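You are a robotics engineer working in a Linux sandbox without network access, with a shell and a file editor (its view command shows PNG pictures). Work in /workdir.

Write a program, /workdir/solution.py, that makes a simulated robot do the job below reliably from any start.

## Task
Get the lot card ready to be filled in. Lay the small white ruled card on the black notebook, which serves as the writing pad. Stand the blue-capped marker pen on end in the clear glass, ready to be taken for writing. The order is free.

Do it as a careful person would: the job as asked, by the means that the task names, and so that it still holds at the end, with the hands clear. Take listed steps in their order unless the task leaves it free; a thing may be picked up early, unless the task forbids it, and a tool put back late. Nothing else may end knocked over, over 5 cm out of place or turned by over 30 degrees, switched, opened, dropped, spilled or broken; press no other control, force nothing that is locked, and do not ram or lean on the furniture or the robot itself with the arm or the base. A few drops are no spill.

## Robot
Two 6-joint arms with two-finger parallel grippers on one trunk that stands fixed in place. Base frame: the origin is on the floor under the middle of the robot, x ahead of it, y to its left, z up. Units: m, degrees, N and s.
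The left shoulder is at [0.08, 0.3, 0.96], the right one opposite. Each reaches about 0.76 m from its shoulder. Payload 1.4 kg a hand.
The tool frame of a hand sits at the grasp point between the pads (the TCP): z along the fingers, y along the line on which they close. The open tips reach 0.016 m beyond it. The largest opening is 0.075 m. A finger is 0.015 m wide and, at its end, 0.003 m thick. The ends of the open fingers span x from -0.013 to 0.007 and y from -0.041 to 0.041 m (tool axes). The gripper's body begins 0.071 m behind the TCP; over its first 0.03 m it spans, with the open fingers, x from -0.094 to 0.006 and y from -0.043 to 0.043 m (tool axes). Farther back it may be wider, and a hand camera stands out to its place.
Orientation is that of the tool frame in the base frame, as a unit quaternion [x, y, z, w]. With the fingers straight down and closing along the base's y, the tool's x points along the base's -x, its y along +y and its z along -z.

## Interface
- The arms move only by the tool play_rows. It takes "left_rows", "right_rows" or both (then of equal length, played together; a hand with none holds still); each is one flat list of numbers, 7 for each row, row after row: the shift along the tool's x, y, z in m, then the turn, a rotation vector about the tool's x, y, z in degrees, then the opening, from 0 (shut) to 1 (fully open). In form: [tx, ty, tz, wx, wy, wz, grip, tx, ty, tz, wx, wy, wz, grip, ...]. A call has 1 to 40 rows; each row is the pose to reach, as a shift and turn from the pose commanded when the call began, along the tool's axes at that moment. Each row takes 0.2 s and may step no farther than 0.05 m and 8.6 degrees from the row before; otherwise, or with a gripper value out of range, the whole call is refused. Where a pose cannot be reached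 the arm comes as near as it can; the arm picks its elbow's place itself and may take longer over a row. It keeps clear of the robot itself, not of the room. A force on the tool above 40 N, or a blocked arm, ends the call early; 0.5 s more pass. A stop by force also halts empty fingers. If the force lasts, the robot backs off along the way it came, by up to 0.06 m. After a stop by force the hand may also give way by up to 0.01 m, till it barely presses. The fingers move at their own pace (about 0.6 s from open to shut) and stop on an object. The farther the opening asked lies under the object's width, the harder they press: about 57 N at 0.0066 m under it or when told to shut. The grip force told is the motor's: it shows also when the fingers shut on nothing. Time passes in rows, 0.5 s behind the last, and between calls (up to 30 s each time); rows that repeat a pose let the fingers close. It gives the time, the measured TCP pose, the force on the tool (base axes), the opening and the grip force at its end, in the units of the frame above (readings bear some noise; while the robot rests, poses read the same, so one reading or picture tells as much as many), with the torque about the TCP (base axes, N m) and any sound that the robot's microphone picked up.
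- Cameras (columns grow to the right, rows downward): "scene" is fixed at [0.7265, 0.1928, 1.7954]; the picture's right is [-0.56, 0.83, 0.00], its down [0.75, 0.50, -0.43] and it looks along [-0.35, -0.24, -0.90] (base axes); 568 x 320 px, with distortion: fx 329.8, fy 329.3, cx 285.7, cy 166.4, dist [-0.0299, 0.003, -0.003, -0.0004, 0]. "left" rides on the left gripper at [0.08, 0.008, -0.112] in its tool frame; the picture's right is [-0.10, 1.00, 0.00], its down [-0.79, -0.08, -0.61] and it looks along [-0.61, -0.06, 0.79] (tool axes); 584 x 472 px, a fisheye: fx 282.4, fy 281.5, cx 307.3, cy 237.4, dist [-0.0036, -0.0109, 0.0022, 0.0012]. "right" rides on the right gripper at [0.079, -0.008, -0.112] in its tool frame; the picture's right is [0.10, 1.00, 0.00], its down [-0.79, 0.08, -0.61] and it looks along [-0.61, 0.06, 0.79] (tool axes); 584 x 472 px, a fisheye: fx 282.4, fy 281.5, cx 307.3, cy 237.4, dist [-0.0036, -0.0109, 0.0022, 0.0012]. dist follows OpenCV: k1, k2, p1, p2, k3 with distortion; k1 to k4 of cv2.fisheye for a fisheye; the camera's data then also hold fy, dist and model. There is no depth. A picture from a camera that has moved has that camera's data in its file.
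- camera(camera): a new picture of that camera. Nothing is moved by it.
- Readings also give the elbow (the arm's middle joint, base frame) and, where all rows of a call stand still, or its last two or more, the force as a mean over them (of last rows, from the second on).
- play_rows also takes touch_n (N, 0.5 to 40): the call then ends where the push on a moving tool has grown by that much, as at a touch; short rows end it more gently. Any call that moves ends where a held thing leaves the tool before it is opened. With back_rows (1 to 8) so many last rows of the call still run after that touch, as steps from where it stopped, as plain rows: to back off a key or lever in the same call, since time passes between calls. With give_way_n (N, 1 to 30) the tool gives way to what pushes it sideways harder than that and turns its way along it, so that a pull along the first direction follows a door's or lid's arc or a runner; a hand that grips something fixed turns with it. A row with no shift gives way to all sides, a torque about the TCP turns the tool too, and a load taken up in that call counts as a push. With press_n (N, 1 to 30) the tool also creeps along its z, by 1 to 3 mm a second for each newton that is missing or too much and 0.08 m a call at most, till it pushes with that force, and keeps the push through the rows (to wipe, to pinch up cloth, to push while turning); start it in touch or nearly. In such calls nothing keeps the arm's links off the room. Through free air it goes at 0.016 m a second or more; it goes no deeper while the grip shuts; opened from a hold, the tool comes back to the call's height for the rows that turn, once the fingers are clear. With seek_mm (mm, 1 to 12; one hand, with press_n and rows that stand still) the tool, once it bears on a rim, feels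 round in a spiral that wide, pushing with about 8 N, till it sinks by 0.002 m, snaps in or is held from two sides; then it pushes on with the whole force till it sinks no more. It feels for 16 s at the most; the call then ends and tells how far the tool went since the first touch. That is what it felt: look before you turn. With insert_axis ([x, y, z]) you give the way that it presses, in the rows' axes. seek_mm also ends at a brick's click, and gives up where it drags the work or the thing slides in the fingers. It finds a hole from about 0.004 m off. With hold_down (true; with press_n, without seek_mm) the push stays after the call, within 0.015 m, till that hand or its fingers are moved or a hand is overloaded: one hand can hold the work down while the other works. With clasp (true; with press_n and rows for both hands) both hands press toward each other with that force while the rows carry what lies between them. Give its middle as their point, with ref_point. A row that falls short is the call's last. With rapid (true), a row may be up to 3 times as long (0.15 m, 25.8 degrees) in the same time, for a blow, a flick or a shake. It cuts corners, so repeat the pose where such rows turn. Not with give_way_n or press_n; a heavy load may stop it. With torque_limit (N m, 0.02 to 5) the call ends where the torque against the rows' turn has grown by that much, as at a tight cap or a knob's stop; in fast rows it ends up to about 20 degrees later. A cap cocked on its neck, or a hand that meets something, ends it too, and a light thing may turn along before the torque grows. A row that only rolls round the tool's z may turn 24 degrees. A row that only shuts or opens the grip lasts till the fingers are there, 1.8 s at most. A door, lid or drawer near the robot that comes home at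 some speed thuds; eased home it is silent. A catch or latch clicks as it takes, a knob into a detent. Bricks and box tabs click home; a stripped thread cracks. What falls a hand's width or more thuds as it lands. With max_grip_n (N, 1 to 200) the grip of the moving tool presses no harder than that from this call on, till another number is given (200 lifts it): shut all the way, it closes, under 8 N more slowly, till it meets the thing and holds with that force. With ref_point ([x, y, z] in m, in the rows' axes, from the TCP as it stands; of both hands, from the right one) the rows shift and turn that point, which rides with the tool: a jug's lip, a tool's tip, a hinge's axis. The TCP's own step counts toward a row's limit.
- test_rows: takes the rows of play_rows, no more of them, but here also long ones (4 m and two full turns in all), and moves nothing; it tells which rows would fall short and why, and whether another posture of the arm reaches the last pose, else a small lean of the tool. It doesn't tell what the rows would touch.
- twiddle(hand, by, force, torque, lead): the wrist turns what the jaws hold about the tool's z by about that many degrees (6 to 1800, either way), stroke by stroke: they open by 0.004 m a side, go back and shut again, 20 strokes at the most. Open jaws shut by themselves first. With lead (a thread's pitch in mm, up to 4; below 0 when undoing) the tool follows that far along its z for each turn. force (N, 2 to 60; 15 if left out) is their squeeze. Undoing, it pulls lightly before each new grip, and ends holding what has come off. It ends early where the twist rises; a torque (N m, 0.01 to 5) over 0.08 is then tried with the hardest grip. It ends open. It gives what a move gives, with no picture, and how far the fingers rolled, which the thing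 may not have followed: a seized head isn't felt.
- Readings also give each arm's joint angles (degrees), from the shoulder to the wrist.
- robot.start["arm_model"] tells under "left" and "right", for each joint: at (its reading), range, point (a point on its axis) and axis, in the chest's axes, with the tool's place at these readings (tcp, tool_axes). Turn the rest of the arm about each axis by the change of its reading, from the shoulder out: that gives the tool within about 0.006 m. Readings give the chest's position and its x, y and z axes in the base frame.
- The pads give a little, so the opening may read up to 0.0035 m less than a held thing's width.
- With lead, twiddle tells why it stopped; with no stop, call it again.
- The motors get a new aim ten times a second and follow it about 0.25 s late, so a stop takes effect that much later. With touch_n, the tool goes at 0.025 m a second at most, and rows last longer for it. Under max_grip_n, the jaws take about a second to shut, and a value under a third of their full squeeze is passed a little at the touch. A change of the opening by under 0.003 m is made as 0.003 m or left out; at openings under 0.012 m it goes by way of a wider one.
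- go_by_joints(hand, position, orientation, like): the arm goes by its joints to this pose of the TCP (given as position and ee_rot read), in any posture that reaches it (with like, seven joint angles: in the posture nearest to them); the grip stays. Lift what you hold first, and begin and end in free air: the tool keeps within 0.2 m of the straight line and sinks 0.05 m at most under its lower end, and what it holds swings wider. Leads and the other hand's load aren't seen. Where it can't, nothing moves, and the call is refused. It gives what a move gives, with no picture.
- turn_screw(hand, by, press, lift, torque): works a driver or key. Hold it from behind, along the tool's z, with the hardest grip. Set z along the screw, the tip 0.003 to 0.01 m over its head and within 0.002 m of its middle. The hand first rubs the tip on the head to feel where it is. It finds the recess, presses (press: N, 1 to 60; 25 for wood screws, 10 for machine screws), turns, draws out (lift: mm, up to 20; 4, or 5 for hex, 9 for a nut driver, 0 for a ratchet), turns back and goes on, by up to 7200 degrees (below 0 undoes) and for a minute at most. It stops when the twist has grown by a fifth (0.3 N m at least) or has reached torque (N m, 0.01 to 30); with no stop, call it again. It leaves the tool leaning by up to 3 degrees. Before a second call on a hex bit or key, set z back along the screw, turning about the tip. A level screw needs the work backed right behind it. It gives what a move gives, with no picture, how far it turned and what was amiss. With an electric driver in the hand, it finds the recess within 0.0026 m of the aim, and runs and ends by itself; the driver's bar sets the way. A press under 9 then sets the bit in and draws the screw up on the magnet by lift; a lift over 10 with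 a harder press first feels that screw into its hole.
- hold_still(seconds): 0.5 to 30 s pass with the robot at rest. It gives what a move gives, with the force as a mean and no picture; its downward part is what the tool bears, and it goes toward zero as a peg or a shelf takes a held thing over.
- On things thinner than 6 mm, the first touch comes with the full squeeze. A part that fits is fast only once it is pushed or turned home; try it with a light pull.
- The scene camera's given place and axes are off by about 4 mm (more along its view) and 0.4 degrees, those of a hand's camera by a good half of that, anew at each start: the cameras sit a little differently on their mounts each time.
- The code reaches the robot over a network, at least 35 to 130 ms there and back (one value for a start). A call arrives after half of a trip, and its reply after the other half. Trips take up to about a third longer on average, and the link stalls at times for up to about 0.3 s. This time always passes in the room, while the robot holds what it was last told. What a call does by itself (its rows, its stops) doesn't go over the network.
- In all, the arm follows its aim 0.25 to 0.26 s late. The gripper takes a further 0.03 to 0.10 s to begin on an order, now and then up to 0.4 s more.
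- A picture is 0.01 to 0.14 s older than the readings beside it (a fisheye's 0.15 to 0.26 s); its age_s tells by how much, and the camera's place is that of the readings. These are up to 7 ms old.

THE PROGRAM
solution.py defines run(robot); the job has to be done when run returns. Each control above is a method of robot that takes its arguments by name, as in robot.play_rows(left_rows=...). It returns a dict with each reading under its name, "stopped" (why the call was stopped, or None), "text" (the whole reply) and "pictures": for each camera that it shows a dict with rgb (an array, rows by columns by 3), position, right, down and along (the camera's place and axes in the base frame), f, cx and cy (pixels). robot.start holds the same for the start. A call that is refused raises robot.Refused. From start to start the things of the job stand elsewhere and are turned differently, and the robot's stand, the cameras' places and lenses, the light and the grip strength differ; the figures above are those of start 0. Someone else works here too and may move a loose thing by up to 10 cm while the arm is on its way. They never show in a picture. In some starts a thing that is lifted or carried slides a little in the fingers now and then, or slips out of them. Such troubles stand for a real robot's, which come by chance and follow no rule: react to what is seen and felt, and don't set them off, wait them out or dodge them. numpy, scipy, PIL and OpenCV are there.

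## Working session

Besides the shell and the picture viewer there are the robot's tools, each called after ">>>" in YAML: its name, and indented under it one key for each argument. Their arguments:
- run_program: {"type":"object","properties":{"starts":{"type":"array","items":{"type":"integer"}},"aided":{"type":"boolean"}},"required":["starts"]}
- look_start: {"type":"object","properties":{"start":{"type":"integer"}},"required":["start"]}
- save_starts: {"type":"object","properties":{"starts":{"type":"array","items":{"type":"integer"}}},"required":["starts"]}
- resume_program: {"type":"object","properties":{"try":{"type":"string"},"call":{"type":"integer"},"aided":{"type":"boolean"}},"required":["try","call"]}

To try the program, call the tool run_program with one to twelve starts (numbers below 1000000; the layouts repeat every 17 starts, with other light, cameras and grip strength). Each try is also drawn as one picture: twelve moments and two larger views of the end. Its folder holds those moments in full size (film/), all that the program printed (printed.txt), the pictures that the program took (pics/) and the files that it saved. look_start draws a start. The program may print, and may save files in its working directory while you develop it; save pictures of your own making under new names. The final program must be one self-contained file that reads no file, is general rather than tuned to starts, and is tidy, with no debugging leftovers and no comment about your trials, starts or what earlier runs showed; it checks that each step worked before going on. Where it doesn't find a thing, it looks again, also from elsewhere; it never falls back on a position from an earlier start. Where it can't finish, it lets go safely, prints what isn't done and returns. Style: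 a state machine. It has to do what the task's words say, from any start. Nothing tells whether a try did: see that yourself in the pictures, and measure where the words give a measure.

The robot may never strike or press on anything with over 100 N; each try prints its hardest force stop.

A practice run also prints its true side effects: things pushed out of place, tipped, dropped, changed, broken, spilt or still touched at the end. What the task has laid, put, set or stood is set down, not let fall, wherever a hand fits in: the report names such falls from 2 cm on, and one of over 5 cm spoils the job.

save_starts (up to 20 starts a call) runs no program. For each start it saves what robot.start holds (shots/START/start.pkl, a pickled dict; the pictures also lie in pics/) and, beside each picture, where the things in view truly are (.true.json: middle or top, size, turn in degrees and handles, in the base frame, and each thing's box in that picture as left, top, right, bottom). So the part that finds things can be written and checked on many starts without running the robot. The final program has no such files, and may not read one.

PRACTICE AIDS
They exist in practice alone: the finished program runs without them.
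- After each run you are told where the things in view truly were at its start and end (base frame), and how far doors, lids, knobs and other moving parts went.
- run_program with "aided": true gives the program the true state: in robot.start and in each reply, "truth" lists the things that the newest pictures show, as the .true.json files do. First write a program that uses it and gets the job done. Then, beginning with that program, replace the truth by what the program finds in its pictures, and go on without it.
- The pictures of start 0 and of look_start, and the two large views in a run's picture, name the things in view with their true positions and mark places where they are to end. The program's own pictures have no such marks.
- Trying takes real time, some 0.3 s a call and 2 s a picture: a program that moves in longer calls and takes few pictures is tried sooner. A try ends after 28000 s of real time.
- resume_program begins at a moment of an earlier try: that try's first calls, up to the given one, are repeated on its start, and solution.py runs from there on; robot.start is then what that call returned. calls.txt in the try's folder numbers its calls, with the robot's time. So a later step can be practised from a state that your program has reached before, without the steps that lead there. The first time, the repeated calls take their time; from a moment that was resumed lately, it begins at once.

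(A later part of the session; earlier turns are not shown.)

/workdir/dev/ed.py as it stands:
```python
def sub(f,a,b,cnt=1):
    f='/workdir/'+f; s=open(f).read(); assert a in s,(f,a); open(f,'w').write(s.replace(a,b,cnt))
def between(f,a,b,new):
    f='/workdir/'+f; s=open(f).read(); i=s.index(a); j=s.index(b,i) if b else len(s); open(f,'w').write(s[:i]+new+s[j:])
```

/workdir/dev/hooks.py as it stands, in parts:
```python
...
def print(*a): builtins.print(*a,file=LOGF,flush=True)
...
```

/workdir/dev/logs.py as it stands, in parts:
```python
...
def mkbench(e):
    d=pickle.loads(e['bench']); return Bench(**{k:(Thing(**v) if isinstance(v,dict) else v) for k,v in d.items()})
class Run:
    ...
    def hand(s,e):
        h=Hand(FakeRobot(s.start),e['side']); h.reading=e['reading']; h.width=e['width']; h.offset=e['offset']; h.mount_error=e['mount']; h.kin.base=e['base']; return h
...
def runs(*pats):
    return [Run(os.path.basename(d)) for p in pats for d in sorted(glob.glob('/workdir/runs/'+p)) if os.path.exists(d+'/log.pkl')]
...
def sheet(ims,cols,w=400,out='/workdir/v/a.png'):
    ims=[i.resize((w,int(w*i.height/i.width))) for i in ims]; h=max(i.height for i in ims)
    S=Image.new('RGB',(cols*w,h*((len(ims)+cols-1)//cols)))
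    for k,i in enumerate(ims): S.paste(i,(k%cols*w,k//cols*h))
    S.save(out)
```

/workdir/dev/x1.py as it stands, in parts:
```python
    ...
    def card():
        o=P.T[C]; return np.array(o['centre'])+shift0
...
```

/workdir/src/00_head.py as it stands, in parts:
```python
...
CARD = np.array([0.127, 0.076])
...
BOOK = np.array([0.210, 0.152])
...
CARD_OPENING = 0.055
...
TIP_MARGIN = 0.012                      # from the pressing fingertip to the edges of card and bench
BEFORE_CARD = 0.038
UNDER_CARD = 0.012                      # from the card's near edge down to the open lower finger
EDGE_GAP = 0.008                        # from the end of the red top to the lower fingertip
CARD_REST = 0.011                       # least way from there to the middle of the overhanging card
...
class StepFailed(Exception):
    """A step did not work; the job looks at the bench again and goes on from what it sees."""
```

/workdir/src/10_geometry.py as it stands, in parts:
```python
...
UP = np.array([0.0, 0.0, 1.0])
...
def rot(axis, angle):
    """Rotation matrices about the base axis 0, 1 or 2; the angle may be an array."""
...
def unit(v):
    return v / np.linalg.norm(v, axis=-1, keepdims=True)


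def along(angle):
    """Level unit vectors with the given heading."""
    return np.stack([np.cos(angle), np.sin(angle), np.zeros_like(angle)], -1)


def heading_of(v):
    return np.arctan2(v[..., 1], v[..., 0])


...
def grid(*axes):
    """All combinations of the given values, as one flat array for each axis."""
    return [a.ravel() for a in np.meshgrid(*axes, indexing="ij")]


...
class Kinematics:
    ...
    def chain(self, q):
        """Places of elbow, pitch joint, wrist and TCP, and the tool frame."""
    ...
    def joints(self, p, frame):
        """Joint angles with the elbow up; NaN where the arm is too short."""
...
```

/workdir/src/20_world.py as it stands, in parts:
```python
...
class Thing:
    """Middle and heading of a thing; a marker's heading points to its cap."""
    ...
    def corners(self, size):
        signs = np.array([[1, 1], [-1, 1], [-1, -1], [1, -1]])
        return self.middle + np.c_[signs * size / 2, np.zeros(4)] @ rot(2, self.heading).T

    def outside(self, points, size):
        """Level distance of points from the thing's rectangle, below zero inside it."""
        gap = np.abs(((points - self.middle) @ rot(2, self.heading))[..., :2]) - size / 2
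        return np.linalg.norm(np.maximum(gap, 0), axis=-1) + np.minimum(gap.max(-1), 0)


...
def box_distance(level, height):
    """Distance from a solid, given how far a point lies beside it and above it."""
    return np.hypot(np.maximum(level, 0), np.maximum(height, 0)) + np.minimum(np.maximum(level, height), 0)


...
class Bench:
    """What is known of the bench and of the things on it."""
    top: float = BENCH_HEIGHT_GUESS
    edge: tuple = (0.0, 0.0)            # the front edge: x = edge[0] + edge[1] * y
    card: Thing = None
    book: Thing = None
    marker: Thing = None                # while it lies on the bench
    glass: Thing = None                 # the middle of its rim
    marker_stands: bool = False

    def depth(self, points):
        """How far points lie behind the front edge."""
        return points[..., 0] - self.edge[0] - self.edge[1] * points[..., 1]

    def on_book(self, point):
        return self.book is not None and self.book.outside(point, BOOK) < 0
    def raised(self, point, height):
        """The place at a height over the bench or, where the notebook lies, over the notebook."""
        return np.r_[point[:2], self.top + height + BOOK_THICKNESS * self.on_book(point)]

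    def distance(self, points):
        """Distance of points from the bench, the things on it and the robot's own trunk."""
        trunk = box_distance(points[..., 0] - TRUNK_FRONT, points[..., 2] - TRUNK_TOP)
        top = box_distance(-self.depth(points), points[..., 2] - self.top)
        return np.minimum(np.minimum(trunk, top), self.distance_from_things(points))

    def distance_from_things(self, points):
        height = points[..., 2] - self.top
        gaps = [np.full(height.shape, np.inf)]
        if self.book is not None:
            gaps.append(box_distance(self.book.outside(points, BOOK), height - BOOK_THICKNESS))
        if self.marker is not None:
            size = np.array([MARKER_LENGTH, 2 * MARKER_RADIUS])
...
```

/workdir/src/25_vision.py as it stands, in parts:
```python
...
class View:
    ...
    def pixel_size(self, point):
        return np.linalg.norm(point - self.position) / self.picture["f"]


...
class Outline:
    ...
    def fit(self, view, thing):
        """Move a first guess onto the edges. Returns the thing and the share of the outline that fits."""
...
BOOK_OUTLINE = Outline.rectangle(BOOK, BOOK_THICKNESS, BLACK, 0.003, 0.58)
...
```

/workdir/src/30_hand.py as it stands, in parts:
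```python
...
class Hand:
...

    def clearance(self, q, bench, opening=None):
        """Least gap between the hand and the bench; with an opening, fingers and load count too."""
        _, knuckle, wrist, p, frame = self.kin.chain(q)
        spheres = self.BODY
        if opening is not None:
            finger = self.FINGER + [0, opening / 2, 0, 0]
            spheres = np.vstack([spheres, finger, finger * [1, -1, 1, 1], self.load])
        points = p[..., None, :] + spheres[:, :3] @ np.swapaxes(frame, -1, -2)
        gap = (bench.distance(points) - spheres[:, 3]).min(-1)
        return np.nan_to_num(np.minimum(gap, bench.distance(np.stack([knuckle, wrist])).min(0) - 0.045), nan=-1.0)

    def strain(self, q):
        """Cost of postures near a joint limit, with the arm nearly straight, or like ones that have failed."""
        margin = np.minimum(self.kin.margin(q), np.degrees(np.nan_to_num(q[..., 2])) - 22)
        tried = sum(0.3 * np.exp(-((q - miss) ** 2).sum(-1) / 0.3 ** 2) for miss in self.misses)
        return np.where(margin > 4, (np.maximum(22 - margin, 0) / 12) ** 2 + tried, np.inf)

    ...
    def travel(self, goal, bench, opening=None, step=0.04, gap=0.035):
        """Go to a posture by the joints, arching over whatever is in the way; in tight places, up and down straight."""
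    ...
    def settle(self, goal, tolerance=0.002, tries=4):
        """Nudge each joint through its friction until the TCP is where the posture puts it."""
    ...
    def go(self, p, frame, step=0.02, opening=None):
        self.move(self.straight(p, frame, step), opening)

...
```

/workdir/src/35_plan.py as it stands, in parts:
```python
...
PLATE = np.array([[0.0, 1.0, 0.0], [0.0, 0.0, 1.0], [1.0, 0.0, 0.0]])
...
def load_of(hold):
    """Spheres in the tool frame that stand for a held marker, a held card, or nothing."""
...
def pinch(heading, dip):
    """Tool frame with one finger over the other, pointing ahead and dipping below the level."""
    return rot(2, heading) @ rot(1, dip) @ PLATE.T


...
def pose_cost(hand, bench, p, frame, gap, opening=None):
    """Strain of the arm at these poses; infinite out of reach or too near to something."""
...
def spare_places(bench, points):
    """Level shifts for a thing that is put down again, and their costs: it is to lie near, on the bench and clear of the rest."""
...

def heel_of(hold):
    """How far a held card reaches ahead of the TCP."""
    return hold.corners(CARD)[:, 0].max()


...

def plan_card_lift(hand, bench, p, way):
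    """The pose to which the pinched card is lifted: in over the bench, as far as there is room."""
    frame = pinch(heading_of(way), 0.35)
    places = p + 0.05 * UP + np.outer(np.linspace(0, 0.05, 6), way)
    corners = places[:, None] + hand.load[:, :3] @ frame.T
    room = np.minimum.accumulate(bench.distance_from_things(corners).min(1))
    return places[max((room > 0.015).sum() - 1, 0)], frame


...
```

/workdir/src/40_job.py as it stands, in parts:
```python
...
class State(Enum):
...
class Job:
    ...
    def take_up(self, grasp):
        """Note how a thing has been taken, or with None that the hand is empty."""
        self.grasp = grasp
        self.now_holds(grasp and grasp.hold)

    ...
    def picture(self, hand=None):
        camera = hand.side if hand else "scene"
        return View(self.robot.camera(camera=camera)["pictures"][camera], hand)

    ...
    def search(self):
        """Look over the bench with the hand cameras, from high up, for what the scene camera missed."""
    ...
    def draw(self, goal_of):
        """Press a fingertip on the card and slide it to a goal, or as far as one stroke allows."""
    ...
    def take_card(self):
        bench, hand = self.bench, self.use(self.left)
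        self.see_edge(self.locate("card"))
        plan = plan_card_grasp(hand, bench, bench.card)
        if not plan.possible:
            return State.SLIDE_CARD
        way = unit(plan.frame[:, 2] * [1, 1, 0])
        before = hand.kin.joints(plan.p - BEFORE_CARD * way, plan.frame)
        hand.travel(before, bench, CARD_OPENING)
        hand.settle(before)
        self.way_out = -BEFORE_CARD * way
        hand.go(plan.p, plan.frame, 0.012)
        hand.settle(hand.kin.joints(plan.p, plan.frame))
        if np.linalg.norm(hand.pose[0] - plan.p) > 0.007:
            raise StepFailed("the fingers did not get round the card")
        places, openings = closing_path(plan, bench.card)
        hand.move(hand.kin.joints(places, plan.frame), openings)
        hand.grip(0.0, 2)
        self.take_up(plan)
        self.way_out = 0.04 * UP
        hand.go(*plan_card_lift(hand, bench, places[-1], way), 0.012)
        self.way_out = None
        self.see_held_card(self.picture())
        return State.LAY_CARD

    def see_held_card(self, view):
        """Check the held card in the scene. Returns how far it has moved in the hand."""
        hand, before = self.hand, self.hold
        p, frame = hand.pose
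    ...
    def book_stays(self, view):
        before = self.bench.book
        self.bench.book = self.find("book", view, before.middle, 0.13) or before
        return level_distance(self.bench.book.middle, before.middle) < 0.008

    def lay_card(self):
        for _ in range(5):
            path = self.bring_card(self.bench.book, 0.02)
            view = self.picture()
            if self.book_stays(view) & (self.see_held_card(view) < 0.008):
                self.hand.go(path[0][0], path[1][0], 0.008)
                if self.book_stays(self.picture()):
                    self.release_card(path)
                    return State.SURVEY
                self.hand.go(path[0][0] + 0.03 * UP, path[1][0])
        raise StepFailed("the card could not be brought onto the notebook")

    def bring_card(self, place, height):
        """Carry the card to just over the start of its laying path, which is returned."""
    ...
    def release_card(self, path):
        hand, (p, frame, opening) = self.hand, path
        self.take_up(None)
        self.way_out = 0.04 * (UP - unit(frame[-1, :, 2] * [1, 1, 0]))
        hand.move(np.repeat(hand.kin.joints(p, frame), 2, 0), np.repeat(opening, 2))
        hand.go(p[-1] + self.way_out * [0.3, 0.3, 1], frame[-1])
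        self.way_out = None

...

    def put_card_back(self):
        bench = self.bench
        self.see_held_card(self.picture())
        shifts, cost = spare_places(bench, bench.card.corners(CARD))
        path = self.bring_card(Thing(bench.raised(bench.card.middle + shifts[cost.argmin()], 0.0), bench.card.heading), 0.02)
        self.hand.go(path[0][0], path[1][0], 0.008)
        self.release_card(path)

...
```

```bash
cd /workdir && cat src/25_vision.py
```

```text
# ---------------------------------------------------------------- seeing

# Weights on the logarithms of red, green and blue, scaled so that a clear edge has a step of one.
WHITE = np.array([0.0, 2.5, 0.0])
BLUE = np.array([-1.4, 0.0, 1.4])
RED = np.array([3.5, -3.5, 0.0])
BLACK = np.array([-3.5, 1.0, 0.0])
SHADE = np.array([-4.0, -3.0, 0.0])


class View:
    """A picture and the place of its camera."""

    def __init__(self, picture, hand=None):
        self.picture, self.hand = picture, hand
        self.masks_gripper = hand is not None
        self.colour = np.log(picture["rgb"].astype(np.float32) + 10)
        self.position = np.array(picture["position"])
        self.frame = Rotation.from_matrix(np.array([picture[k] for k in ("right", "down", "along")]).T).as_matrix()
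        if hand is not None:
            self.reading, self.opening = hand.reading.copy(), hand.width
            p, frame = hand.nominal.pose(self.reading)
            self.mount = (self.position - p) @ frame, frame.T @ self.frame
            self.position, self.frame = self.placed(hand.offset, hand.mount_error)

    def placed(self, offset, mount_error):
        """Place and axes of a hand's camera, given the errors of the joints and of its mount."""
        p, frame = self.hand.kin.pose(self.reading + offset)
        tilt = Rotation.from_rotvec(mount_error[3:]).as_matrix()
        return p + frame @ (self.mount[0] + mount_error[:3]), frame @ tilt @ self.mount[1]

    def seen_from(self, origin, frame):
        """The same view, with places told in another frame."""
        view = copy(self)
        view.position, view.frame = (self.position - origin) @ frame, frame.T @ self.frame
        return view

    def project(self, points):
        """Pixel columns and rows of points, and whether the camera can see them."""
        rays = (points - self.position) @ self.frame
        x, y, z = np.moveaxis(rays, -1, 0)
        k = self.picture["dist"]
        if self.picture["model"] == "fisheye":
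            r = np.hypot(x, y) + 1e-9
            angle = np.arctan2(r, z)
            scale = angle * np.polyval([*k[::-1], 1], angle ** 2) / r
            a, b = x * scale, y * scale
            seen = angle < 1.03
        else:
            x, y = x / z, y / z
            r2 = x * x + y * y
            scale = np.polyval([k[4], k[1], k[0], 1], r2)
            a = x * scale + 2 * k[2] * x * y + k[3] * (r2 + 2 * x * x)
            b = y * scale + 2 * k[3] * x * y + k[2] * (r2 + 2 * y * y)
            seen = (z > 0) & (r2 < 3)
        if self.masks_gripper:
            seen &= ~self.behind_gripper(rays)
        u, v = self.picture["f"] * a + self.picture["cx"], self.picture["fy"] * b + self.picture["cy"]
        rows, columns = self.colour.shape[:2]
        return u, v, seen & (u > 1) & (u < columns - 2) & (v > 1) & (v < rows - 2)

    def behind_gripper(self, rays):
        """Which lines of sight meet the fingers or the palm, judged where they cross the fingers' front."""
        origin, way = self.mount[0], rays @ self.mount[1].T
        slope = way[..., 1:] / np.maximum(-way[..., :1], 1e-6)
        y, z = np.moveaxis(origin[1:] + (origin[0] - 0.005) * slope, -1, 0)
        depth = TIP + 0.005 - z
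        between = (np.maximum(np.abs(y), np.abs(y + 0.3 * depth * slope[..., 0])) < self.opening / 2 - 0.003) & (depth < 0.073)
        beside = (np.abs(y) > self.opening / 2 + 0.007 + 0.45 * depth) & (depth < 0.065)
        return (depth > 0) & ~between & ~beside

    def sample(self, points):
        """Colours at an array of points; NaN where they are out of view."""
        u, v, seen = self.project(points)
        colours = cv2.remap(self.colour, u.astype(np.float32), v.astype(np.float32), cv2.INTER_LINEAR)
        colours[~seen] = np.nan
        return colours

    def pixel_size(self, point):
        return np.linalg.norm(point - self.position) / self.picture["f"]


class TopView:
    """A level piece of a picture, as if seen from above."""

    def __init__(self, view, middle, reach, border, step):
        self.step, self.border = step, int(border / step) + 2
        nx, ny = (int(r / step) + self.border for r in np.broadcast_to(reach, 2))
        cells = np.mgrid[-nx:nx + 1, -ny:ny + 1, 0:1][..., 0]
        points = middle + np.moveaxis(cells, 0, -1) * step
        self.colour = view.sample(points)
        self.points = self.shifted(points, (0, 0))

    def shifted(self, image, shift):
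        i, j = (self.border + int(round(s / self.step)) for s in shift[:2])
        return image[i:i + image.shape[0] - 2 * self.border, j:j + image.shape[1] - 2 * self.border]


class Outline:
    """The outline of a thing as points with outward normals, each with the colour step across it."""

    def __init__(self, parts, height, thickness, period, slack, enough):
        self.points, self.normals, self.weights = (np.vstack(x) for x in zip(*parts))
        self.height, self.thickness = height, thickness     # of the outline over the bench; of upright sides
        self.period, self.slack, self.enough = period, slack, enough
        self.probe = 0.008 + thickness / 3

    @staticmethod
    def side(a, b, count, colour):
        """Points on the line from a to b, which has the thing on its left."""
        a, b = np.r_[a, 0], np.r_[b, 0]
        points = a + (np.arange(count)[:, None] + 0.5) / count * (b - a)
        return points, np.tile(np.cross(unit(b - a), UP), (count, 1)), np.tile(colour, (count, 1))

    @classmethod
    def rectangle(cls, size, thickness, colour, slack, enough):
        corners = Thing(np.zeros(3)).corners(size)[:, :2]
        sides = [cls.side(corners[i - 1], corners[i], 7 if i % 2 else 5, colour) for i in range(4)]
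        return cls(sides, thickness, thickness, np.pi, slack, enough)

    def search(self, view, middle, reach, headings=None):
        """The place and heading, round a given place, at which most of the outline shows."""
        top = TopView(view, middle, reach, np.linalg.norm(self.points, axis=1).max() + self.probe, self.probe / 2.5)
        images = {tuple(w): (top.colour @ w).astype(np.float32) for w in np.unique(self.weights, axis=0)}
        best, thing = -np.inf, None
        for heading in np.arange(0, self.period, np.radians(5)) if headings is None else headings:
            points, probes = (x @ rot(2, heading).T for x in (self.points, self.probe * self.normals))
            score = 0
            for point, probe, weights in zip(points, probes, self.weights):
                image = images[tuple(weights)]
                score += np.fmin(np.fmax(top.shifted(image, point - probe) - top.shifted(image, point + probe), 0), 1.2)
            cell = np.unravel_index(score.argmax(), score.shape)
            if score[cell] > best:
                best, thing = score[cell], Thing(top.points[cell], heading)
        return thing

    def trace(self, view, thing, reach):
        """Where the edge truly runs near each point of the outline, and which points show it."""
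        frame = rot(2, thing.heading)
        points, normals = thing.middle + self.points @ frame.T, self.normals @ frame.T
        points[((view.position - points) * normals).sum(1) > 0, 2] -= self.thickness
        return trace_edge(view, points, normals, self.weights, reach)

    def fit(self, view, thing):
        """Move a first guess onto the edges. Returns the thing and the share of the outline that fits."""
        slack = max(self.slack, 0.8 * view.pixel_size(thing.middle))
        for reach in (1.4 * self.probe, self.probe, self.probe):
            edge, found = self.trace(view, thing, reach)
            if found.sum() < 5:
                return thing, 0.0
            misfit = lambda x: self.misfit(edge, Thing(thing.middle + [x[0], x[1], 0], thing.heading + 15 * x[2]))
            x = least_squares(lambda x: np.r_[misfit(x)[found], 0.05 * x], np.zeros(3), loss="cauchy", f_scale=slack).x
            share = np.mean(found & (np.abs(misfit(x)) < 2 * slack))
            thing = Thing(thing.middle + [x[0], x[1], 0], thing.heading + 15 * x[2])
        return thing, share

    def misfit(self, edge, thing):
        return (((edge - thing.middle) @ rot(2, thing.heading) - self.points) * self.normals).sum(1)

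    def find(self, view, middle, reach):
        thing, share = self.fit(view, self.search(view, middle, reach))
        return thing if share >= self.enough else None


def trace_edge(view, points, normals, weights, reach):
    """Look along each normal for the steepest fall of the weighted colour."""
    step = view.pixel_size(points.mean(0)) / 3
    width = 6
    count = int(reach / step) + 1
    offsets = step * np.arange(-count - width, count + width + 1)
    colours = view.sample(points[:, None] + offsets[:, None] * normals[:, None])
    profile = np.einsum("nkc,nc->nk", colours, weights)
    slope = np.nan_to_num(-gaussian_filter1d(profile, 2.5, order=1, truncate=2.4))[:, width - 1:1 - width]
    k, n = slope[:, 1:-1].argmax(1) + 1, np.arange(len(points))
    before, peak, after = slope[n, k - 1], slope[n, k], slope[n, k + 1]
    shift = np.clip(0.5 * (before - after) / np.minimum(before - 2 * peak + after, -1e-9), -1, 1)
    found = (profile[n, k - 1] - profile[n, k - 1 + 2 * width] > 0.5) & (peak > np.maximum(before, after))
    return points + (offsets[k + width - 1] + shift * step)[:, None] * normals, found


class MarkerOutline(Outline):
    """The lying marker: a blue cap, a white barrel and a blue butt."""

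    def __init__(self):
        end, r, neck = MARKER_LENGTH / 2, MARKER_RADIUS, MARKER_LENGTH / 2 - CAP_LENGTH
        sides = [((end - 0.004, r), (neck + 0.004, r), 4, BLUE), ((neck + 0.004, -r), (end - 0.004, -r), 4, BLUE),
                 ((neck, r), (0.014 - end, r), 5, WHITE), ((0.014 - end, -r), (neck, -r), 5, WHITE),
                 ((end, -r / 2), (end, r / 2), 2, BLUE), ((-end, r / 2), (-end, -r / 2), 2, BLUE)]
        super().__init__([self.side(*side) for side in sides], MARKER_RADIUS, 0.0, 2 * np.pi, 0.003, 0.5)

    def find(self, view, middle, reach):
        thing = super().find(view, middle, reach)
        if thing and marker_likeness(view, thing.middle[None], along(thing.heading)[None])[0] > 0.5:
            return thing
        return None


MARKS = MARKER_LENGTH * np.array([0.23, 0.32, 0.41, -0.36, -0.26, -0.16, -0.06, 0.04])   # three on the cap, five on the barrel


def marker_marks(view, middles, axes):
    """For several guesses at the marker's middle and axis: how far each mark has its colour; NaN if it is hidden."""
    red, green, blue = np.moveaxis(view.sample(middles[:, None] + MARKS[:, None] * axes[:, None]), -1, 0)
    is_blue = np.clip((blue - red - 0.17) / 0.2, 0, 1)
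    is_pale = (1 - is_blue) * np.clip((0.4 - red + green) / 0.15, 0, 1)
    is_dark = green < green[:, :3].min(1, keepdims=True) + 0.22
    return np.c_[is_blue[:, :3], (is_pale * ~is_dark)[:, 3:]]


def marker_likeness(view, middles, axes):
    """How far both cap and barrel show at each of the guesses, from 0 to 1."""
    marks = np.nan_to_num(marker_marks(view, middles, axes))
    return np.minimum(marks[:, :3].mean(1), marks[:, 3:].mean(1))


def marker_stays(view, marker):
    """Whether what the fingers leave in view of the lying marker is about where it was."""
    x, y = grid(*[np.linspace(-0.012, 0.012, 9)] * 2)
    marks = marker_marks(view, marker.middle + np.c_[x, y, 0 * x], along(marker.heading + 0 * x))
    return np.nansum(2 * marks - 1, 1).max() > 0.5 * np.median(np.isfinite(marks).sum(1))


def standing_likeness(views, glass):
    """How well one marker that stands in the glass, leaning or not, explains all these views."""
    x, y = grid(*[np.arange(-0.03, 0.031, 0.006)] * 2)
    spots = np.c_[x, y, 0 * x][np.hypot(x, y) < 0.034]
    foot, neck = (spots[k] for k in grid(*[np.arange(len(spots))] * 2))
    foot = foot - (GLASS_HEIGHT - GLASS_FLOOR) * UP
    axes = unit(neck - foot)
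    middles = glass.middle + foot + axes * MARKER_LENGTH / 2
    return max(np.min([marker_likeness(view, middles, end * axes) for view in views], 0).max() for end in (1, -1))


CARD_OUTLINE = Outline.rectangle(CARD, CARD_THICKNESS, WHITE, 0.0015, 0.6)
BOOK_OUTLINE = Outline.rectangle(BOOK, BOOK_THICKNESS, BLACK, 0.003, 0.58)


class Rim:
    """The glass shows by its rim, a thin dark ring."""

    height = GLASS_HEIGHT
    enough = 0.38
    SPOKES = along(degrees(0, 350, 10))

    def search(self, view, middle, reach):
        """The strongest ring round a place, and its strength."""
        pixel = view.pixel_size(middle)
        width, step = max(0.004, 1.6 * pixel), np.clip(pixel / 2, 0.001, 0.0015)
        top = TopView(view, middle, reach, GLASS_RADIUS + step + width, step)
        shade = cv2.GaussianBlur((top.colour @ SHADE).astype(np.float32), (3, 3), 0.7)
        score = 0
        for spoke in self.SPOKES:
            inner, outer, *ring = (top.shifted(shade, spoke * (GLASS_RADIUS + d)) for d in (-width, width, -0.001, 0.001))
            score += np.nan_to_num(np.clip(np.maximum(*ring) - np.maximum(inner, outer), -0.5, 1))
        cell = np.unravel_index(score.argmax(), score.shape)
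        return Thing(top.points[cell]), score[cell] / len(self.SPOKES)

    def find(self, view, middle, reach):
        thing, strength = self.search(view, middle, reach)
        return thing if strength >= self.enough else None


RIM = Rim()
FINDERS = {"book": BOOK_OUTLINE, "card": CARD_OUTLINE, "marker": MarkerOutline(), "glass": RIM}


def find_edge(view, height, guess, reach, span):
    """The bench's front edge, where its red top ends, as x = a + b * y; None if too little of it shows."""
    y = np.linspace(*span, 40)
    points = np.c_[guess[0] + guess[1] * y, y, np.full(40, height)]
    edge, found = trace_edge(view, points, np.tile([-1.0, 0, 0], (40, 1)), np.tile(RED, (40, 1)), reach)
    x, y = edge[found, 0], edge[found, 1]
    if len(x) < 10:
        return None
    i, j = np.triu_indices(len(x), 3)
    slopes = (x[j] - x[i]) / (y[j] - y[i])
    near = np.abs(x - x[i, None] - slopes[:, None] * (y - y[i, None])) < max(0.002, view.pixel_size(edge.mean(0)))
    near = near[near.sum(1).argmax()]
    return tuple(np.polyfit(y[near], x[near], 1)[::-1]) if near.sum() >= 10 else None


def marker_hits(origin, rays, feet, ways):
    """For several guesses at a marker and several rays, all in one plane: how far from its foot each ray
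    meets it (NaN for a miss), and how far the ray runs to its axis."""
    sides = np.cross(ways, [0, 1, 0])
    start, aside = (((feet - origin) * axes).sum(1, keepdims=True) for axes in (ways, sides))
    closing = sides @ rays.T + 1e-9
    enter, leave = ((aside + side * np.sign(aside) * MARKER_RADIUS) / closing * (ways @ rays.T) - start for side in (-1, 1))
    hit = (np.maximum(enter, leave) > -MARKER_LENGTH) & (np.minimum(enter, leave) < 0) & (aside * closing > 0)
    return np.where(hit, np.clip(-enter, 0, MARKER_LENGTH), np.nan), np.abs(aside / closing)


def see_marker_hold(view, hold, slides, swings):
    """How the marker now lies between the fingers, from a view in the tool frame: it may have slid or swung round.

    Its blue ends, its pale barrel and its sides are looked for in a strip through the gap between the fingers."""
    view.masks_gripper = False
    pitch, step, middle = degrees(-54, 8, 0.25), 0.0004, 40
    rays = np.c_[np.sin(pitch), 0 * pitch, np.cos(pitch)]
    depth = np.clip(marker_hits(view.position, rays, hold.foot[None], hold.way[None])[1][0], 0.09, 0.24)
    line = (view.position + depth[:, None] * rays) * [1, 0, 1]
    strip = np.nan_to_num(view.sample(line + np.outer(np.arange(-middle, middle + 1), [0, step, 0])[:, None]))
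    colours = strip[middle - 10:middle + 11].mean(0)
    red, green, blue = colours.T
    is_blue = np.clip((blue - red - 0.02) / 0.2, 0, 1)
    is_pale = (1 - is_blue) * np.clip((0.36 - red + green) / 0.15, 0, 1)
    is_end, is_side = (np.minimum(np.linalg.norm(gaussian_filter1d(x, 1.5, axis=0, order=1), axis=-1) / full, 1)
                       for x, full in ((colours, 0.15), (strip, 0.2)))
    widths, centres = np.ogrid[:33, middle - 8:middle + 9]
    has_width = np.minimum(is_side[centres - widths], is_side[centres + widths]).max(1) * (pitch > np.radians(-22))
    has_width -= has_width.mean(0)

    slide, swing, sink = grid(slides, swings, np.linspace(-0.003, 0.003, 5))
    ways = rot(1, swing) @ hold.way
    pivots = hold.pivot + sink[:, None] * np.cross(ways, [0, 1, 0])
    place, distance = marker_hits(view.position, rays, pivots + ways * (hold.length + slide)[:, None], ways)
    from_cap = MARKER_LENGTH - place if hold.by_cap else place
    barrel = (from_cap > CAP_LENGTH) & (from_cap < MARKER_LENGTH - BUTT_LENGTH)
    ends = np.isfinite(place) & ~barrel
    width = np.minimum(np.where(barrel, BARREL_RADIUS, MARKER_RADIUS) * depth / (distance * step + 1e-9) + 0.5, 32).astype(int)
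    score = (ends @ (2 * is_blue - 0.9) + barrel @ (0.5 * is_pale - 0.25 - 0.3 * is_blue) + 3 * np.diff(ends) @ is_end[1:]
             + 0.6 * (has_width[width, np.arange(len(rays))] * (barrel | ends)).sum(1)
             - 150 * np.abs(slide) - 12 * np.abs(swing) - 3 * (np.abs(swing) > 0.01) - 600 * np.abs(sink))
    best = score.argmax()
    return replace(hold, pivot=pivots[best], way=ways[best], length=hold.length + slide[best])
```

```bash
cd /workdir && cat dev/ed.py dev/hooks.py dev/rep.py dev/t_tc.py dev/t_bk.py; ls dev runs | head -100
```

```text
def sub(f,a,b,cnt=1):
    f='/workdir/'+f; s=open(f).read(); assert a in s,(f,a); open(f,'w').write(s.replace(a,b,cnt))
def between(f,a,b,new):
    f='/workdir/'+f; s=open(f).read(); i=s.index(a); j=s.index(b,i) if b else len(s); open(f,'w').write(s[:i]+new+s[j:])


# ---- development hooks
import pickle,re
np.set_printoptions(precision=1,suppress=True,linewidth=220)
import builtins
LOGF=open('log.txt','w')
def print(*a): builtins.print(*a,file=LOGF,flush=True)
class Proxy:
    def __init__(s,robot): s.r=robot; s.start=robot.start; s.Refused=robot.Refused; s.T={}; s.log=[]; s.job=None; s.t=0; s.n=0; s.note(robot.start); s.rel=None; s.shift=np.zeros(3)
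    def note(s,r):
        new={o['name']:o for o in r.get('truth',[])}
        for n in ('lot card','notebook','marker pen','tumbler'):
            if n in new and n in s.T and s.job and not getattr(s,"quiet",0):
                d=np.array(new[n]['centre'])-s.T[n]['centre']; g=s.job.grasp
                held=g is not None and (n=='marker pen' if isinstance(g.hold,MarkerHold) else n=='lot card')
                p,R=s.job.hand.pose
                if held:
                    rel=(np.array(new[n]['centre'])+s.shift-p)@R
                    if s.rel is None or np.linalg.norm(rel-s.rel)>.004: print('    [held %s t=%.1f]'%(n,s.t),rel*1000,'tilt',new[n]['tilt']); s.rel=rel
                elif np.linalg.norm(d)>.0045 and not (n=='lot card' and s.state=='SLIDE_CARD' and np.linalg.norm(d)<.06 and abs(d[2])<.002): print('    [moved %s t=%.1f]'%(n,s.t),d*1000,'to',np.array(new[n]['centre'])*1000,new[n]['yaw'],new[n]['tilt'],'tcp dist %.0f'%(1000*np.linalg.norm(p-s.T[n]['centre'])))
        s.T.update(new)
    def play_rows(s,**k):
        r=s.r.play_rows(**k); s.n+=1; s.t=r['time']
        for h in (s.job.left,s.job.right):
            if h.side+'_rows' in k: h.take_readings(r)
        s.note(r)
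        for l in r['text'].split('\n'):
            if not l.startswith(('time:','left_','right_','chest ','left joints allow','right joints allow')): print('   >>',r['time'],l)
        return r
    def camera(s,camera):
        r=s.r.camera(camera=camera); s.n+=1; s.note(r); j=s.job; h=j.hand
        s.log.append(dict(n=s.n,cam=camera,pic={k:v for k,v in r['pictures'][camera].items() if k!='rgb'},T=dict(s.T),side=h.side,reading=h.reading.copy(),width=h.width,offset=h.offset,mount=h.mount_error,base=h.kin.base,bench=pickle.dumps({k:(vars(v) if isinstance(v,Thing) else v) for k,v in vars(j.bench).items()}),state=s.state,hold=None if j.grasp is None else dict(vars(j.hold)),grasp=None if j.grasp is None else dict(p=j.grasp.p,frame=j.grasp.frame,hold=dict(vars(j.grasp.hold)))))
        return r
def hook(cls,name,after):
    f=getattr(cls,name)
    def g(self,*a,**k):
        r=f(self,*a,**k); after(self,r,*a); return r
    setattr(cls,name,g)
NAMES={'card':'lot card','book':'notebook','marker':'marker pen','glass':'tumbler'}
def errs(j):
    T=j.robot.T; return ' '.join('%s%s'%(k[0],((getattr(j.bench,k).middle-T[n]['centre'])[:2]*1000).round().astype(int)) if getattr(j.bench,k) and n in T else (k[0]+('+' if getattr(j.bench,k) else '-')) for k,n in NAMES.items())
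def wrapstate(st):
    f=getattr(Job,st.name.lower())
    def g(self):
        self.robot.state=st.name; print('%s t=%.0f call %d'%(st.name,self.robot.t,self.robot.n),errs(self)); return f(self)
    setattr(Job,st.name.lower(),g)
for st in State:
    if st is not State.FINISH: wrapstate(st)
hook(Job,'see_marker',lambda j,r,v: print('    hold mid',(j.hold.foot-j.hold.way*MARKER_LENGTH/2)*1000,'ang %.0f'%np.degrees(np.arctan2(j.hold.way[0],j.hold.way[2])),'cap' if j.hold.by_cap else 'butt','moved %.1f'%(r*1000)))
hook(Job,'see_held_card',lambda j,r,v: print('    hold mid',PLATE@j.hold.middle*1000,'moved %.1f'%(r*1000)))
hook(Job,'glass_stays',lambda j,r,vs: print('    glass stays',r,[('%.2f/%.2f'%(RIM.search(v,j.bench.glass.middle,.009)[1],RIM.search(v,j.bench.glass.middle,.13)[1])) for v in vs]))
hook(Job,'see_pressed_card',lambda j,r: print('    pressed: y %.0f depth %.0f tip %.0f'%(r[0].middle[1]*1000,1000*j.bench.depth(r[0].middle),1000*j.bench.depth(r[1])),'inside %.0f'%(-1000*r[0].outside(r[1],CARD)),errs(j).split('b')[0],j.hand.side,'tilt %.0f'%np.degrees(np.arccos(-j.hand.pose[1][2,2])),'roll %.0f'%np.degrees(j.hand.q[5])))
def _cal(j,r):
    P=j.robot
    if 'lot card' in P.T: P.shift=j.bench.card.middle-P.T['lot card']['centre']; print('    shift',P.shift*1000)
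hook(Job,'calibrate',_cal)
_sl=standing_likeness
def standing_likeness(views,glass):
    r=_sl(views,glass); print('    standing %d %.2f'%(len(views),r)); return r
def run(robot):
    P=Proxy(robot); j=Job(P); P.job=j
    try: j.run()
    finally:
        pickle.dump(({k:v for k,v in robot.start.items() if k!='pictures'},P.log),open('log.pkl','wb'))
    print('END',{n:(P.T[n]['centre'],P.T[n]['yaw'],P.T[n]['tilt']) for n in NAMES.values() if n in P.T})
    from collections import Counter as C
    L=open('log.txt').read().split('\n'); bad=C(l[:70] for l in L if re.match(r'[A-Z_]+: |Not done|   >>',l))
    builtins.print('; '.join('%dx %s'%(n,l) for l,n in bad.most_common(7)))

_lm=Job.lower_marker
def _lower(j,plan,shaft):
    r=_lm(j,plan,shaft); T=j.robot.T
    if 'tumbler' in T: print('    lowered',r,'reached %.0f'%(1000*(j.hand.pose[0]-plan.p)@shaft),'marker-glass',(np.array(T['marker pen']['centre'])-T['tumbler']['centre'])*1000,'tilt',T['marker pen']['tilt'],'lean %.0f'%np.degrees(np.arccos(min(shaft[2],1))))
    return r
Job.lower_marker=_lower
import sys,glob,re,ast,numpy as np
for d in sorted(sum((glob.glob('/workdir/runs/'+p) for p in sys.argv[1:]),[])):
    try: L=open(d+'/log.txt').read()
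    except: continue
    m=re.search(r'^END (.*)',L,re.M)
    if not m: print(d,'NO END'); continue
    T=ast.literal_eval(m.group(1)); c,b,k,g=(np.array(T[n][0]) for n in ('lot card','notebook','marker pen','tumbler'))
    ok=abs(c[2]-.796)<.002 and np.linalg.norm((c-b)[:2])<.03 and k[2]>.845 and np.linalg.norm((k-g)[:2])<.035
    low=re.findall(r'lowered (\w+) reached (\S+) marker-glass \[(.*?)\]',L)
    print(d.split('/')[-1],'OK' if ok else 'FAIL','card',((c-b)[:2]*1000).round(),'low',[(a[0],r,int(np.hypot(*map(float,o.split()[:2])))) for a,r,o in low],'slides',L.count('\nSLIDE_CARD t'),'moved',[x[:3] for x in re.findall(r'\[moved (\w+)[^\]]*\] \[(?=[^\]]*\d\d\.)',L)])
from logs import *
np.set_printoptions(precision=0)
for r in runs(*sys.argv[1:]):
    for k,e in enumerate(r.log[:-1]):
        n=r.log[k+1]
        if e['state']=='TAKE_CARD' and e['cam']=='left' and n['state']=='TAKE_CARD' and n['cam']=='scene':
            h=r.hand(e); B=mkbench(n); h.opening=0; h.command=h.reading.copy()
            plan=plan_card_grasp(h,B,B.card); way=unit(plan.frame[:,2]*[1,1,0])
            before=h.kin.joints(plan.p-BEFORE_CARD*way,plan.frame); got=[]
            h.move=lambda path,o=None: got.append(path)
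            h.travel(before,B,CARD_OPENING); path=np.vstack([h.q,got[0]])
            path=np.vstack([np.linspace(a,b,5) for a,b in zip(path,path[1:])])
            p,F=h.kin.pose(path); fin=h.FINGER+[0,CARD_OPENING/2,0,0]; S=np.vstack([h.BODY,fin,fin*[1,-1,1,1]])
            P=p[:,None]+S[:,:3]@np.swapaxes(F,1,2); d=box_distance(B.card.outside(P,CARD),np.abs(P[...,2]-B.top))-S[:,3]
            i,j=np.unravel_index(d.argmin(),d.shape)
            print(r.name,'min gap %.0f at %.2f part %d'%(d.min()*1000,i/len(p),j),'end gap %.0f'%(d[-1].min()*1000),'head %.0f'%np.degrees(heading_of(way)),'card %.0f'%np.degrees(wrap(B.card.heading,np.pi)),'depth %.0f'%(1000*B.depth(B.card.middle)),'hold',plan.hold.middle*1000,'calls',n['n']-e['n'])
from logs import *
np.set_printoptions(precision=0); ims=[]
r=Run(sys.argv[1]); a,b=int(sys.argv[2]),int(sys.argv[3])
for e in r.log:
    if e['cam']=='scene' and a<=e['n']<=b:
        v=r.view(e); B=mkbench(e); O=BOOK_OUTLINE; m=np.r_[B.book.middle[:2],B.top+O.height]
        g=O.search(v,m,.13); t,sh=O.fit(v,g); T=e['T']['notebook']
        tr,sh2=O.fit(v,Thing(np.r_[T['centre'][:2],m[2]],np.radians(T['yaw'])))
        print(e['n'],e['state'],'share %.2f'%sh,terr(t,T),'from true %.2f'%sh2,terr(tr,T))
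        u,w,_=v.project(tr.middle[None]); u,w=int(u[0]),int(w[0])
        ims.append(draw(v,[(t.corners(BOOK),(255,0,255))],'%d'%e['n'],(u-70,w-70,u+70,w+70)))
sheet(ims[-12:],6,260)
dev:
ba.py
base.py
data.py
e1.py
e2.py
e3.py
e4.py
e5.py
e6.py
ed.py
feas.py
fitpose.py
hooks.py
job0.py
kin.py
lib.py
logs.py
mod.py
reach.py
rep.py
sheet.py
t_bk.py
t_cal.py
t_cal2.py
t_card.py
t_cl.py
t_dr.py
t_false.py
t_hold.py
t_hover.py
t_p1.py
t_p2.py
t_plan.py
t_press.py
t_probe.py
t_prof.py
t_sc.py
t_scene.py
t_shelf.py
t_show.py
t_stand.py
t_tc.py
t_true.py
t_trunk.py
t_z.py
trace.py
true_cal.pkl
x1.py
x2.py
x_droop.py

runs:
002_start0
003_start0
004_start0
005_start6
006_start0
007_start1
007_start2
008_start20
009_start0
009_start1
009_start10
009_start11
009_start12
009_start13
009_start16
009_start2
009_start4
009_start5
009_start6
009_start7
010_start0
011_start0
011_start3
011_start4
012_start0
013_start0
013_start3
014_start3
015_start3
016_start3
017_start3
018_start0
018_start12
018_start3
018_start5
019_start17
019_start18
019_start19
019_start21
019_start22
019_start23
019_start25
019_start29
020_start25
021_start25
022_start20
022_start24
```

```bash
cd /workdir && cat > /tmp/e1.py <<'EOF'
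from ed import *
# 1. the card as an obstacle, and a clear entry
sub('src/20_world.py','''        top = box_distance(-self.depth(points), points[..., 2] - self.top)
        return np.minimum(np.minimum(trunk, top), self.distance_from_things(points))

    def distance_from_things(self, points):
''','''        top = box_distance(-self.depth(points), points[..., 2] - self.top)
        gaps = [trunk, top, self.distance_from_things(points)]
        if self.card is not None:
            gaps.append(box_distance(self.card.outside(points, CARD), np.abs(points[..., 2] - self.card.middle[2])))
        return np.min(gaps, 0)

    def distance_from_things(self, points):
        """Distance of points from the notebook, the marker and the glass."""
''')
sub('src/20_world.py','''    card: Thing = None
    book: Thing = None
    marker: Thing = None                # while it lies on the bench
''','''    card: Thing = None                  # while it is not held
    book: Thing = None
    marker: Thing = None                # while it lies on the bench
''')
sub('src/00_head.py','''BEFORE_CARD = 0.038
''','''BEFORE_CARD = 0.038
OVER_ENTRY = 0.05                       # from there the open fingers come straight down in front of the card
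''')
sub('src/35_plan.py','''def heel_of(hold):''','''def plan_card_entry(hand, bench, grasp):
    """Where the lower finger can pass down beside the overhang with room to spare, before the hand moves in."""
    back, aside = grid(np.linspace(BEFORE_CARD, 0.07, 5), np.linspace(-0.04, 0.04, 9))
    p = grasp.p + np.c_[-back, aside, 0 * back] @ rot(2, heading_of(grasp.frame[:, 2])).T
    finger = p[:, None] + (hand.FINGER[:, :3] - [0, CARD_OPENING / 2, 0]) @ grasp.frame.T
    gap = (bench.card.outside(finger, CARD) - hand.FINGER[:, 3]).min(1)
    cost = (pose_cost(hand, bench, p, grasp.frame, 0.01) + pose_cost(hand, bench, p + OVER_ENTRY * UP, grasp.frame, 0.01)
            + 300 * np.maximum(0.028 - gap, 0) + 20 * back + 30 * np.abs(aside))
    if not np.isfinite(cost.min()):
        raise StepFailed("there is no room in front of the card")
    return p[cost.argmin()]


def heel_of(hold):''')
between('src/40_job.py','''        way = unit(plan.frame[:, 2] * [1, 1, 0])
        before =''','''        hand.go(plan.p, plan.frame, 0.012)
        hand.settle''','''        entry = plan_card_entry(hand, bench, plan)
        hand.travel(hand.kin.joints(entry + OVER_ENTRY * UP, plan.frame), bench, CARD_OPENING)
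        hand.go(entry, plan.frame, 0.015)
        hand.settle(hand.kin.joints(entry, plan.frame))
        self.way_out = entry - plan.p
''')
sub('src/40_job.py','''        self.take_up(plan)
        self.way_out = 0.04 * UP
        hand.go(*plan_card_lift(hand, bench, places[-1], way), 0.012)
        self.way_out = None
        self.see_held_card(self.picture())
        return State.LAY_CARD
''','''        self.take_up(plan)
        bench.card = None
        self.way_out = 0.04 * UP
        hand.go(*plan_card_lift(hand, bench, places[-1], heading_of(plan.frame[:, 2])), 0.012)
        self.way_out = None
        view = self.picture()
        self.see_held_card(view)
        self.book_stays(view)
        return State.LAY_CARD
''')
sub('src/35_plan.py','''def plan_card_lift(hand, bench, p, way):
    """The pose to which the pinched card is lifted: in over the bench, as far as there is room."""
    frame = pinch(heading_of(way), 0.35)
    places = p + 0.05 * UP + np.outer(np.linspace(0, 0.05, 6), way)
''','''def plan_card_lift(hand, bench, p, heading):
    """The pose to which the pinched card is lifted: in over the bench, as far as there is room."""
    frame = pinch(heading, 0.35)
    places = p + 0.05 * UP + np.outer(np.linspace(0, 0.05, 6), along(heading))
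''')
between('src/40_job.py','''        shifts, cost = spare_places(bench, bench.card.corners(CARD))''','''        self.hand.go(path[0][0], path[1][0], 0.008)
        self.release_card(path)

    def let_go''','''        lay = Thing(grasp.p + grasp.frame @ PLATE @ grasp.hold.middle, heading_of(grasp.frame[:, 2]) + grasp.hold.heading)
        shifts, cost = spare_places(bench, lay.corners(CARD))
        path = self.bring_card(Thing(bench.raised(lay.middle + shifts[cost.argmin()], 0.0), lay.heading), 0.02)
''')
sub('src/40_job.py','''    def put_card_back(self):
        bench = self.bench
''','''    def put_card_back(self):
        bench, grasp = self.bench, self.grasp
''')
# 2. blank the arm out when the notebook is checked
sub('src/25_vision.py','''    def project(self, points):''','''    def without(self, centres, radii):
        """The same view, blanked out where it shows these spheres."""
        view = copy(self)
        view.colour = self.colour.copy()
        rows, columns = np.indices(self.colour.shape[:2])
        for centre, radius, u, v in zip(centres, radii, *self.project(centres)[:2]):
            view.colour[np.hypot(columns - u, rows - v) < radius / self.pixel_size(centre)] = np.nan
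        return view

    def project(self, points):''')
between('src/30_hand.py','    def clearance(self','    def strain(self','''    def spheres(self, q, opening=None):
        """Centres and radii of spheres that stand for wrist and hand; with an opening, for fingers and load too."""
        _, knuckle, wrist, p, frame = self.kin.chain(q)
        parts = self.BODY
        if opening is not None:
            finger = self.FINGER + [0, opening / 2, 0, 0]
            parts = np.vstack([parts, finger, finger * [1, -1, 1, 1], self.load])
        centres = p[..., None, :] + parts[:, :3] @ np.swapaxes(frame, -1, -2)
        return np.concatenate([centres, np.stack([knuckle, wrist], -2)], -2), np.r_[parts[:, 3], 0.045, 0.045]

    def clearance(self, q, bench, opening=None):
        """Least gap between the hand and what is round it."""
        centres, radii = self.spheres(q, opening)
        return np.nan_to_num((bench.distance(centres) - radii).min(-1), nan=-1.0)

''')
EOF
PYTHONPATH=dev python /tmp/e1.py && ./b.sh dev/hooks.py && cat dev/logs.py && cat > dev/t_bk2.py <<'EOF'
from logs import *
np.set_printoptions(precision=0); ims=[]; rows=[]
for r in runs(*sys.argv[2:]):
  for e in r.log:
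    if e['cam']=='scene' and e['state'] in('LAY_CARD','TAKE_CARD') and e['hold'] and 'notebook' in e['T']:
        v0=r.view(e); B=mkbench(e); O=BOOK_OUTLINE; m=np.r_[B.book.middle[:2],B.top+O.height]; T=e['T']['notebook']
        h=r.hand(e); h.load=load_of(Thing(**e['hold'])); c,rad=h.spheres(h.q,0.0); out=[]
        for v in (v0,v0.without(c,rad+float(sys.argv[1]))):
            g=O.search(v,m,.13); t,sh=O.fit(v,g); out.append((sh,np.linalg.norm((t.middle-m)[:2])*1000,np.linalg.norm((t.middle-T['centre'])[:2])*1000))
        rows.append(np.ravel(out))
        if out[1][2]>9 or out[0][2]>9 or out[1][0]<.45:
            print(r.name,e['n'],e['state'],*['%.2f d%.0f e%.0f |'%o for o in out])
            u,w,_=v.project(m[None]); u,w=int(u[0]),int(w[0]); v.picture=dict(v.picture,rgb=np.where(np.isnan(v.colour),(0,200,0),v.picture['rgb']).astype(np.uint8))
            ims.append(draw(v,[(t.corners(BOOK),(255,0,255))],'%d'%e['n'],(u-70,w-70,u+70,w+70)))
rows=np.array(rows); np.set_printoptions(precision=2); print(len(rows),np.percentile(rows,[0,5,50,95,100],axis=0))
sheet(ims[-12:],6,260)
EOF
cd dev && time python t_bk2.py 0.012 '025*' '028*'
```

```text
from mod import *
import pickle,json,os
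from PIL import Image,ImageDraw
def mkbench(e):
    d=pickle.loads(e['bench']); return Bench(**{k:(Thing(**v) if isinstance(v,dict) else v) for k,v in d.items()})
class Run:
    def __init__(s,name):
        s.name=name; s.dir='/workdir/runs/'+name; s.start,s.log=pickle.load(open(s.dir+'/log.pkl','rb'))
        fs=sorted(glob.glob(s.dir+'/pics/*.png'),key=lambda f:int(os.path.basename(f).split('_')[0])); fs=[f for f in fs if not os.path.basename(f).startswith('000')]
        assert len(fs)==len(s.log),(len(fs),len(s.log))
        s.shift=np.zeros(3)
        for e,f in zip(s.log,fs): e['file']=f; e['run']=s
        cal=[k for k,e in enumerate(s.log) if e['state']=='CALIBRATE']
        e=s.log[cal[-1]+1] if cal and cal[-1]+1<len(s.log) else None
        if e and 'lot card' in s.log[cal[-1]]['T'] and mkbench(e).card: s.shift=mkbench(e).card.middle-s.log[cal[-1]]['T']['lot card']['centre']
    def hand(s,e):
        h=Hand(FakeRobot(s.start),e['side']); h.reading=e['reading']; h.width=e['width']; h.offset=e['offset']; h.mount_error=e['mount']; h.kin.base=e['base']; return h
    def view(s,e):
        pic=dict(e['pic'],rgb=np.array(Image.open(e['file']).convert('RGB')))
        return View(pic,None if e['cam']=='scene' else s.hand(e))
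def runs(*pats):
    return [Run(os.path.basename(d)) for p in pats for d in sorted(glob.glob('/workdir/runs/'+p)) if os.path.exists(d+'/log.pkl')]
def draw(view,items,label='',crop=None):
    im=Image.fromarray(view.picture['rgb']); d=ImageDraw.Draw(im)
    for pts,col in items:
        u,v,seen=view.project(np.array(pts))
        for a,b,c in zip(u,v,seen):
            if np.isfinite(a): d.ellipse([a-1.5,b-1.5,a+1.5,b+1.5],fill=col if c else None,outline=col)
    if crop: im=im.crop(crop)
    ImageDraw.Draw(im).text((3,3),label,fill=(255,255,0)); return im
def sheet(ims,cols,w=400,out='/workdir/v/a.png'):
    ims=[i.resize((w,int(w*i.height/i.width))) for i in ims]; h=max(i.height for i in ims)
    S=Image.new('RGB',(cols*w,h*((len(ims)+cols-1)//cols)))
    for k,i in enumerate(ims): S.paste(i,(k%cols*w,k//cols*h))
    S.save(out)
025_start35 77 LAY_CARD 0.54 d1 e7 | 0.42 d1 e7 |
025_start36 76 TAKE_CARD 0.96 d0 e12 | 0.96 d0 e12 |
025_start36 79 LAY_CARD 0.92 d1 e12 | 0.88 d1 e12 |
025_start36 81 LAY_CARD 0.92 d1 e13 | 0.83 d0 e12 |
028_start38 86 TAKE_CARD 0.96 d1 e12 | 0.96 d1 e12 |
028_start38 89 LAY_CARD 0.83 d1 e12 | 0.83 d1 e12 |
028_start38 91 LAY_CARD 0.83 d1 e12 | 0.75 d2 e12 |
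028_start39 92 LAY_CARD 0.71 d110 e106 | 0.50 d1 e5 |
028_start39 100 LAY_CARD 0.58 d111 e106 | 0.46 d1 e5 |
028_start39 136 LAY_CARD 0.58 d116 e111 | 0.50 d1 e5 |
028_start39 143 LAY_CARD 0.42 d113 e109 | 0.58 d1 e5 |
028_start39 145 LAY_CARD 0.62 d112 e108 | 0.58 d1 e5 |
028_start39 150 LAY_CARD 0.50 d111 e107 | 0.58 d1 e5 |
028_start39 152 LAY_CARD 0.71 d111 e107 | 0.58 d1 e5 |
028_start41 87 LAY_CARD 0.58 d5 e9 | 0.58 d5 e9 |
028_start45 82 TAKE_CARD 0.71 d0 e15 | 0.71 d0 e15 |
028_start45 85 LAY_CARD 0.79 d1 e15 | 0.67 d1 e14 |
028_start45 87 LAY_CARD 0.75 d1 e15 | 0.75 d1 e16 |
028_start48 154 TAKE_CARD 1.00 d0 e9 | 1.00 d0 e9 |
028_start48 158 LAY_CARD 0.88 d0 e9 | 0.67 d1 e10 |
028_start48 160 LAY_CARD 0.83 d0 e9 | 0.71 d0 e9 |
83 [[  0.42   0.09   2.64   0.42   0.09   2.69]
 [  0.58   0.12   3.53   0.54   0.12   3.2 ]
 [  0.83   0.44   5.91   0.75   0.5    5.62]
 [  1.   111.98 106.54   1.    92.66  12.31]
 [  1.   116.32 111.43   1.   115.16  15.76]]
real	0m14.251s
user	0m14.134s
sys	0m0.220s
```

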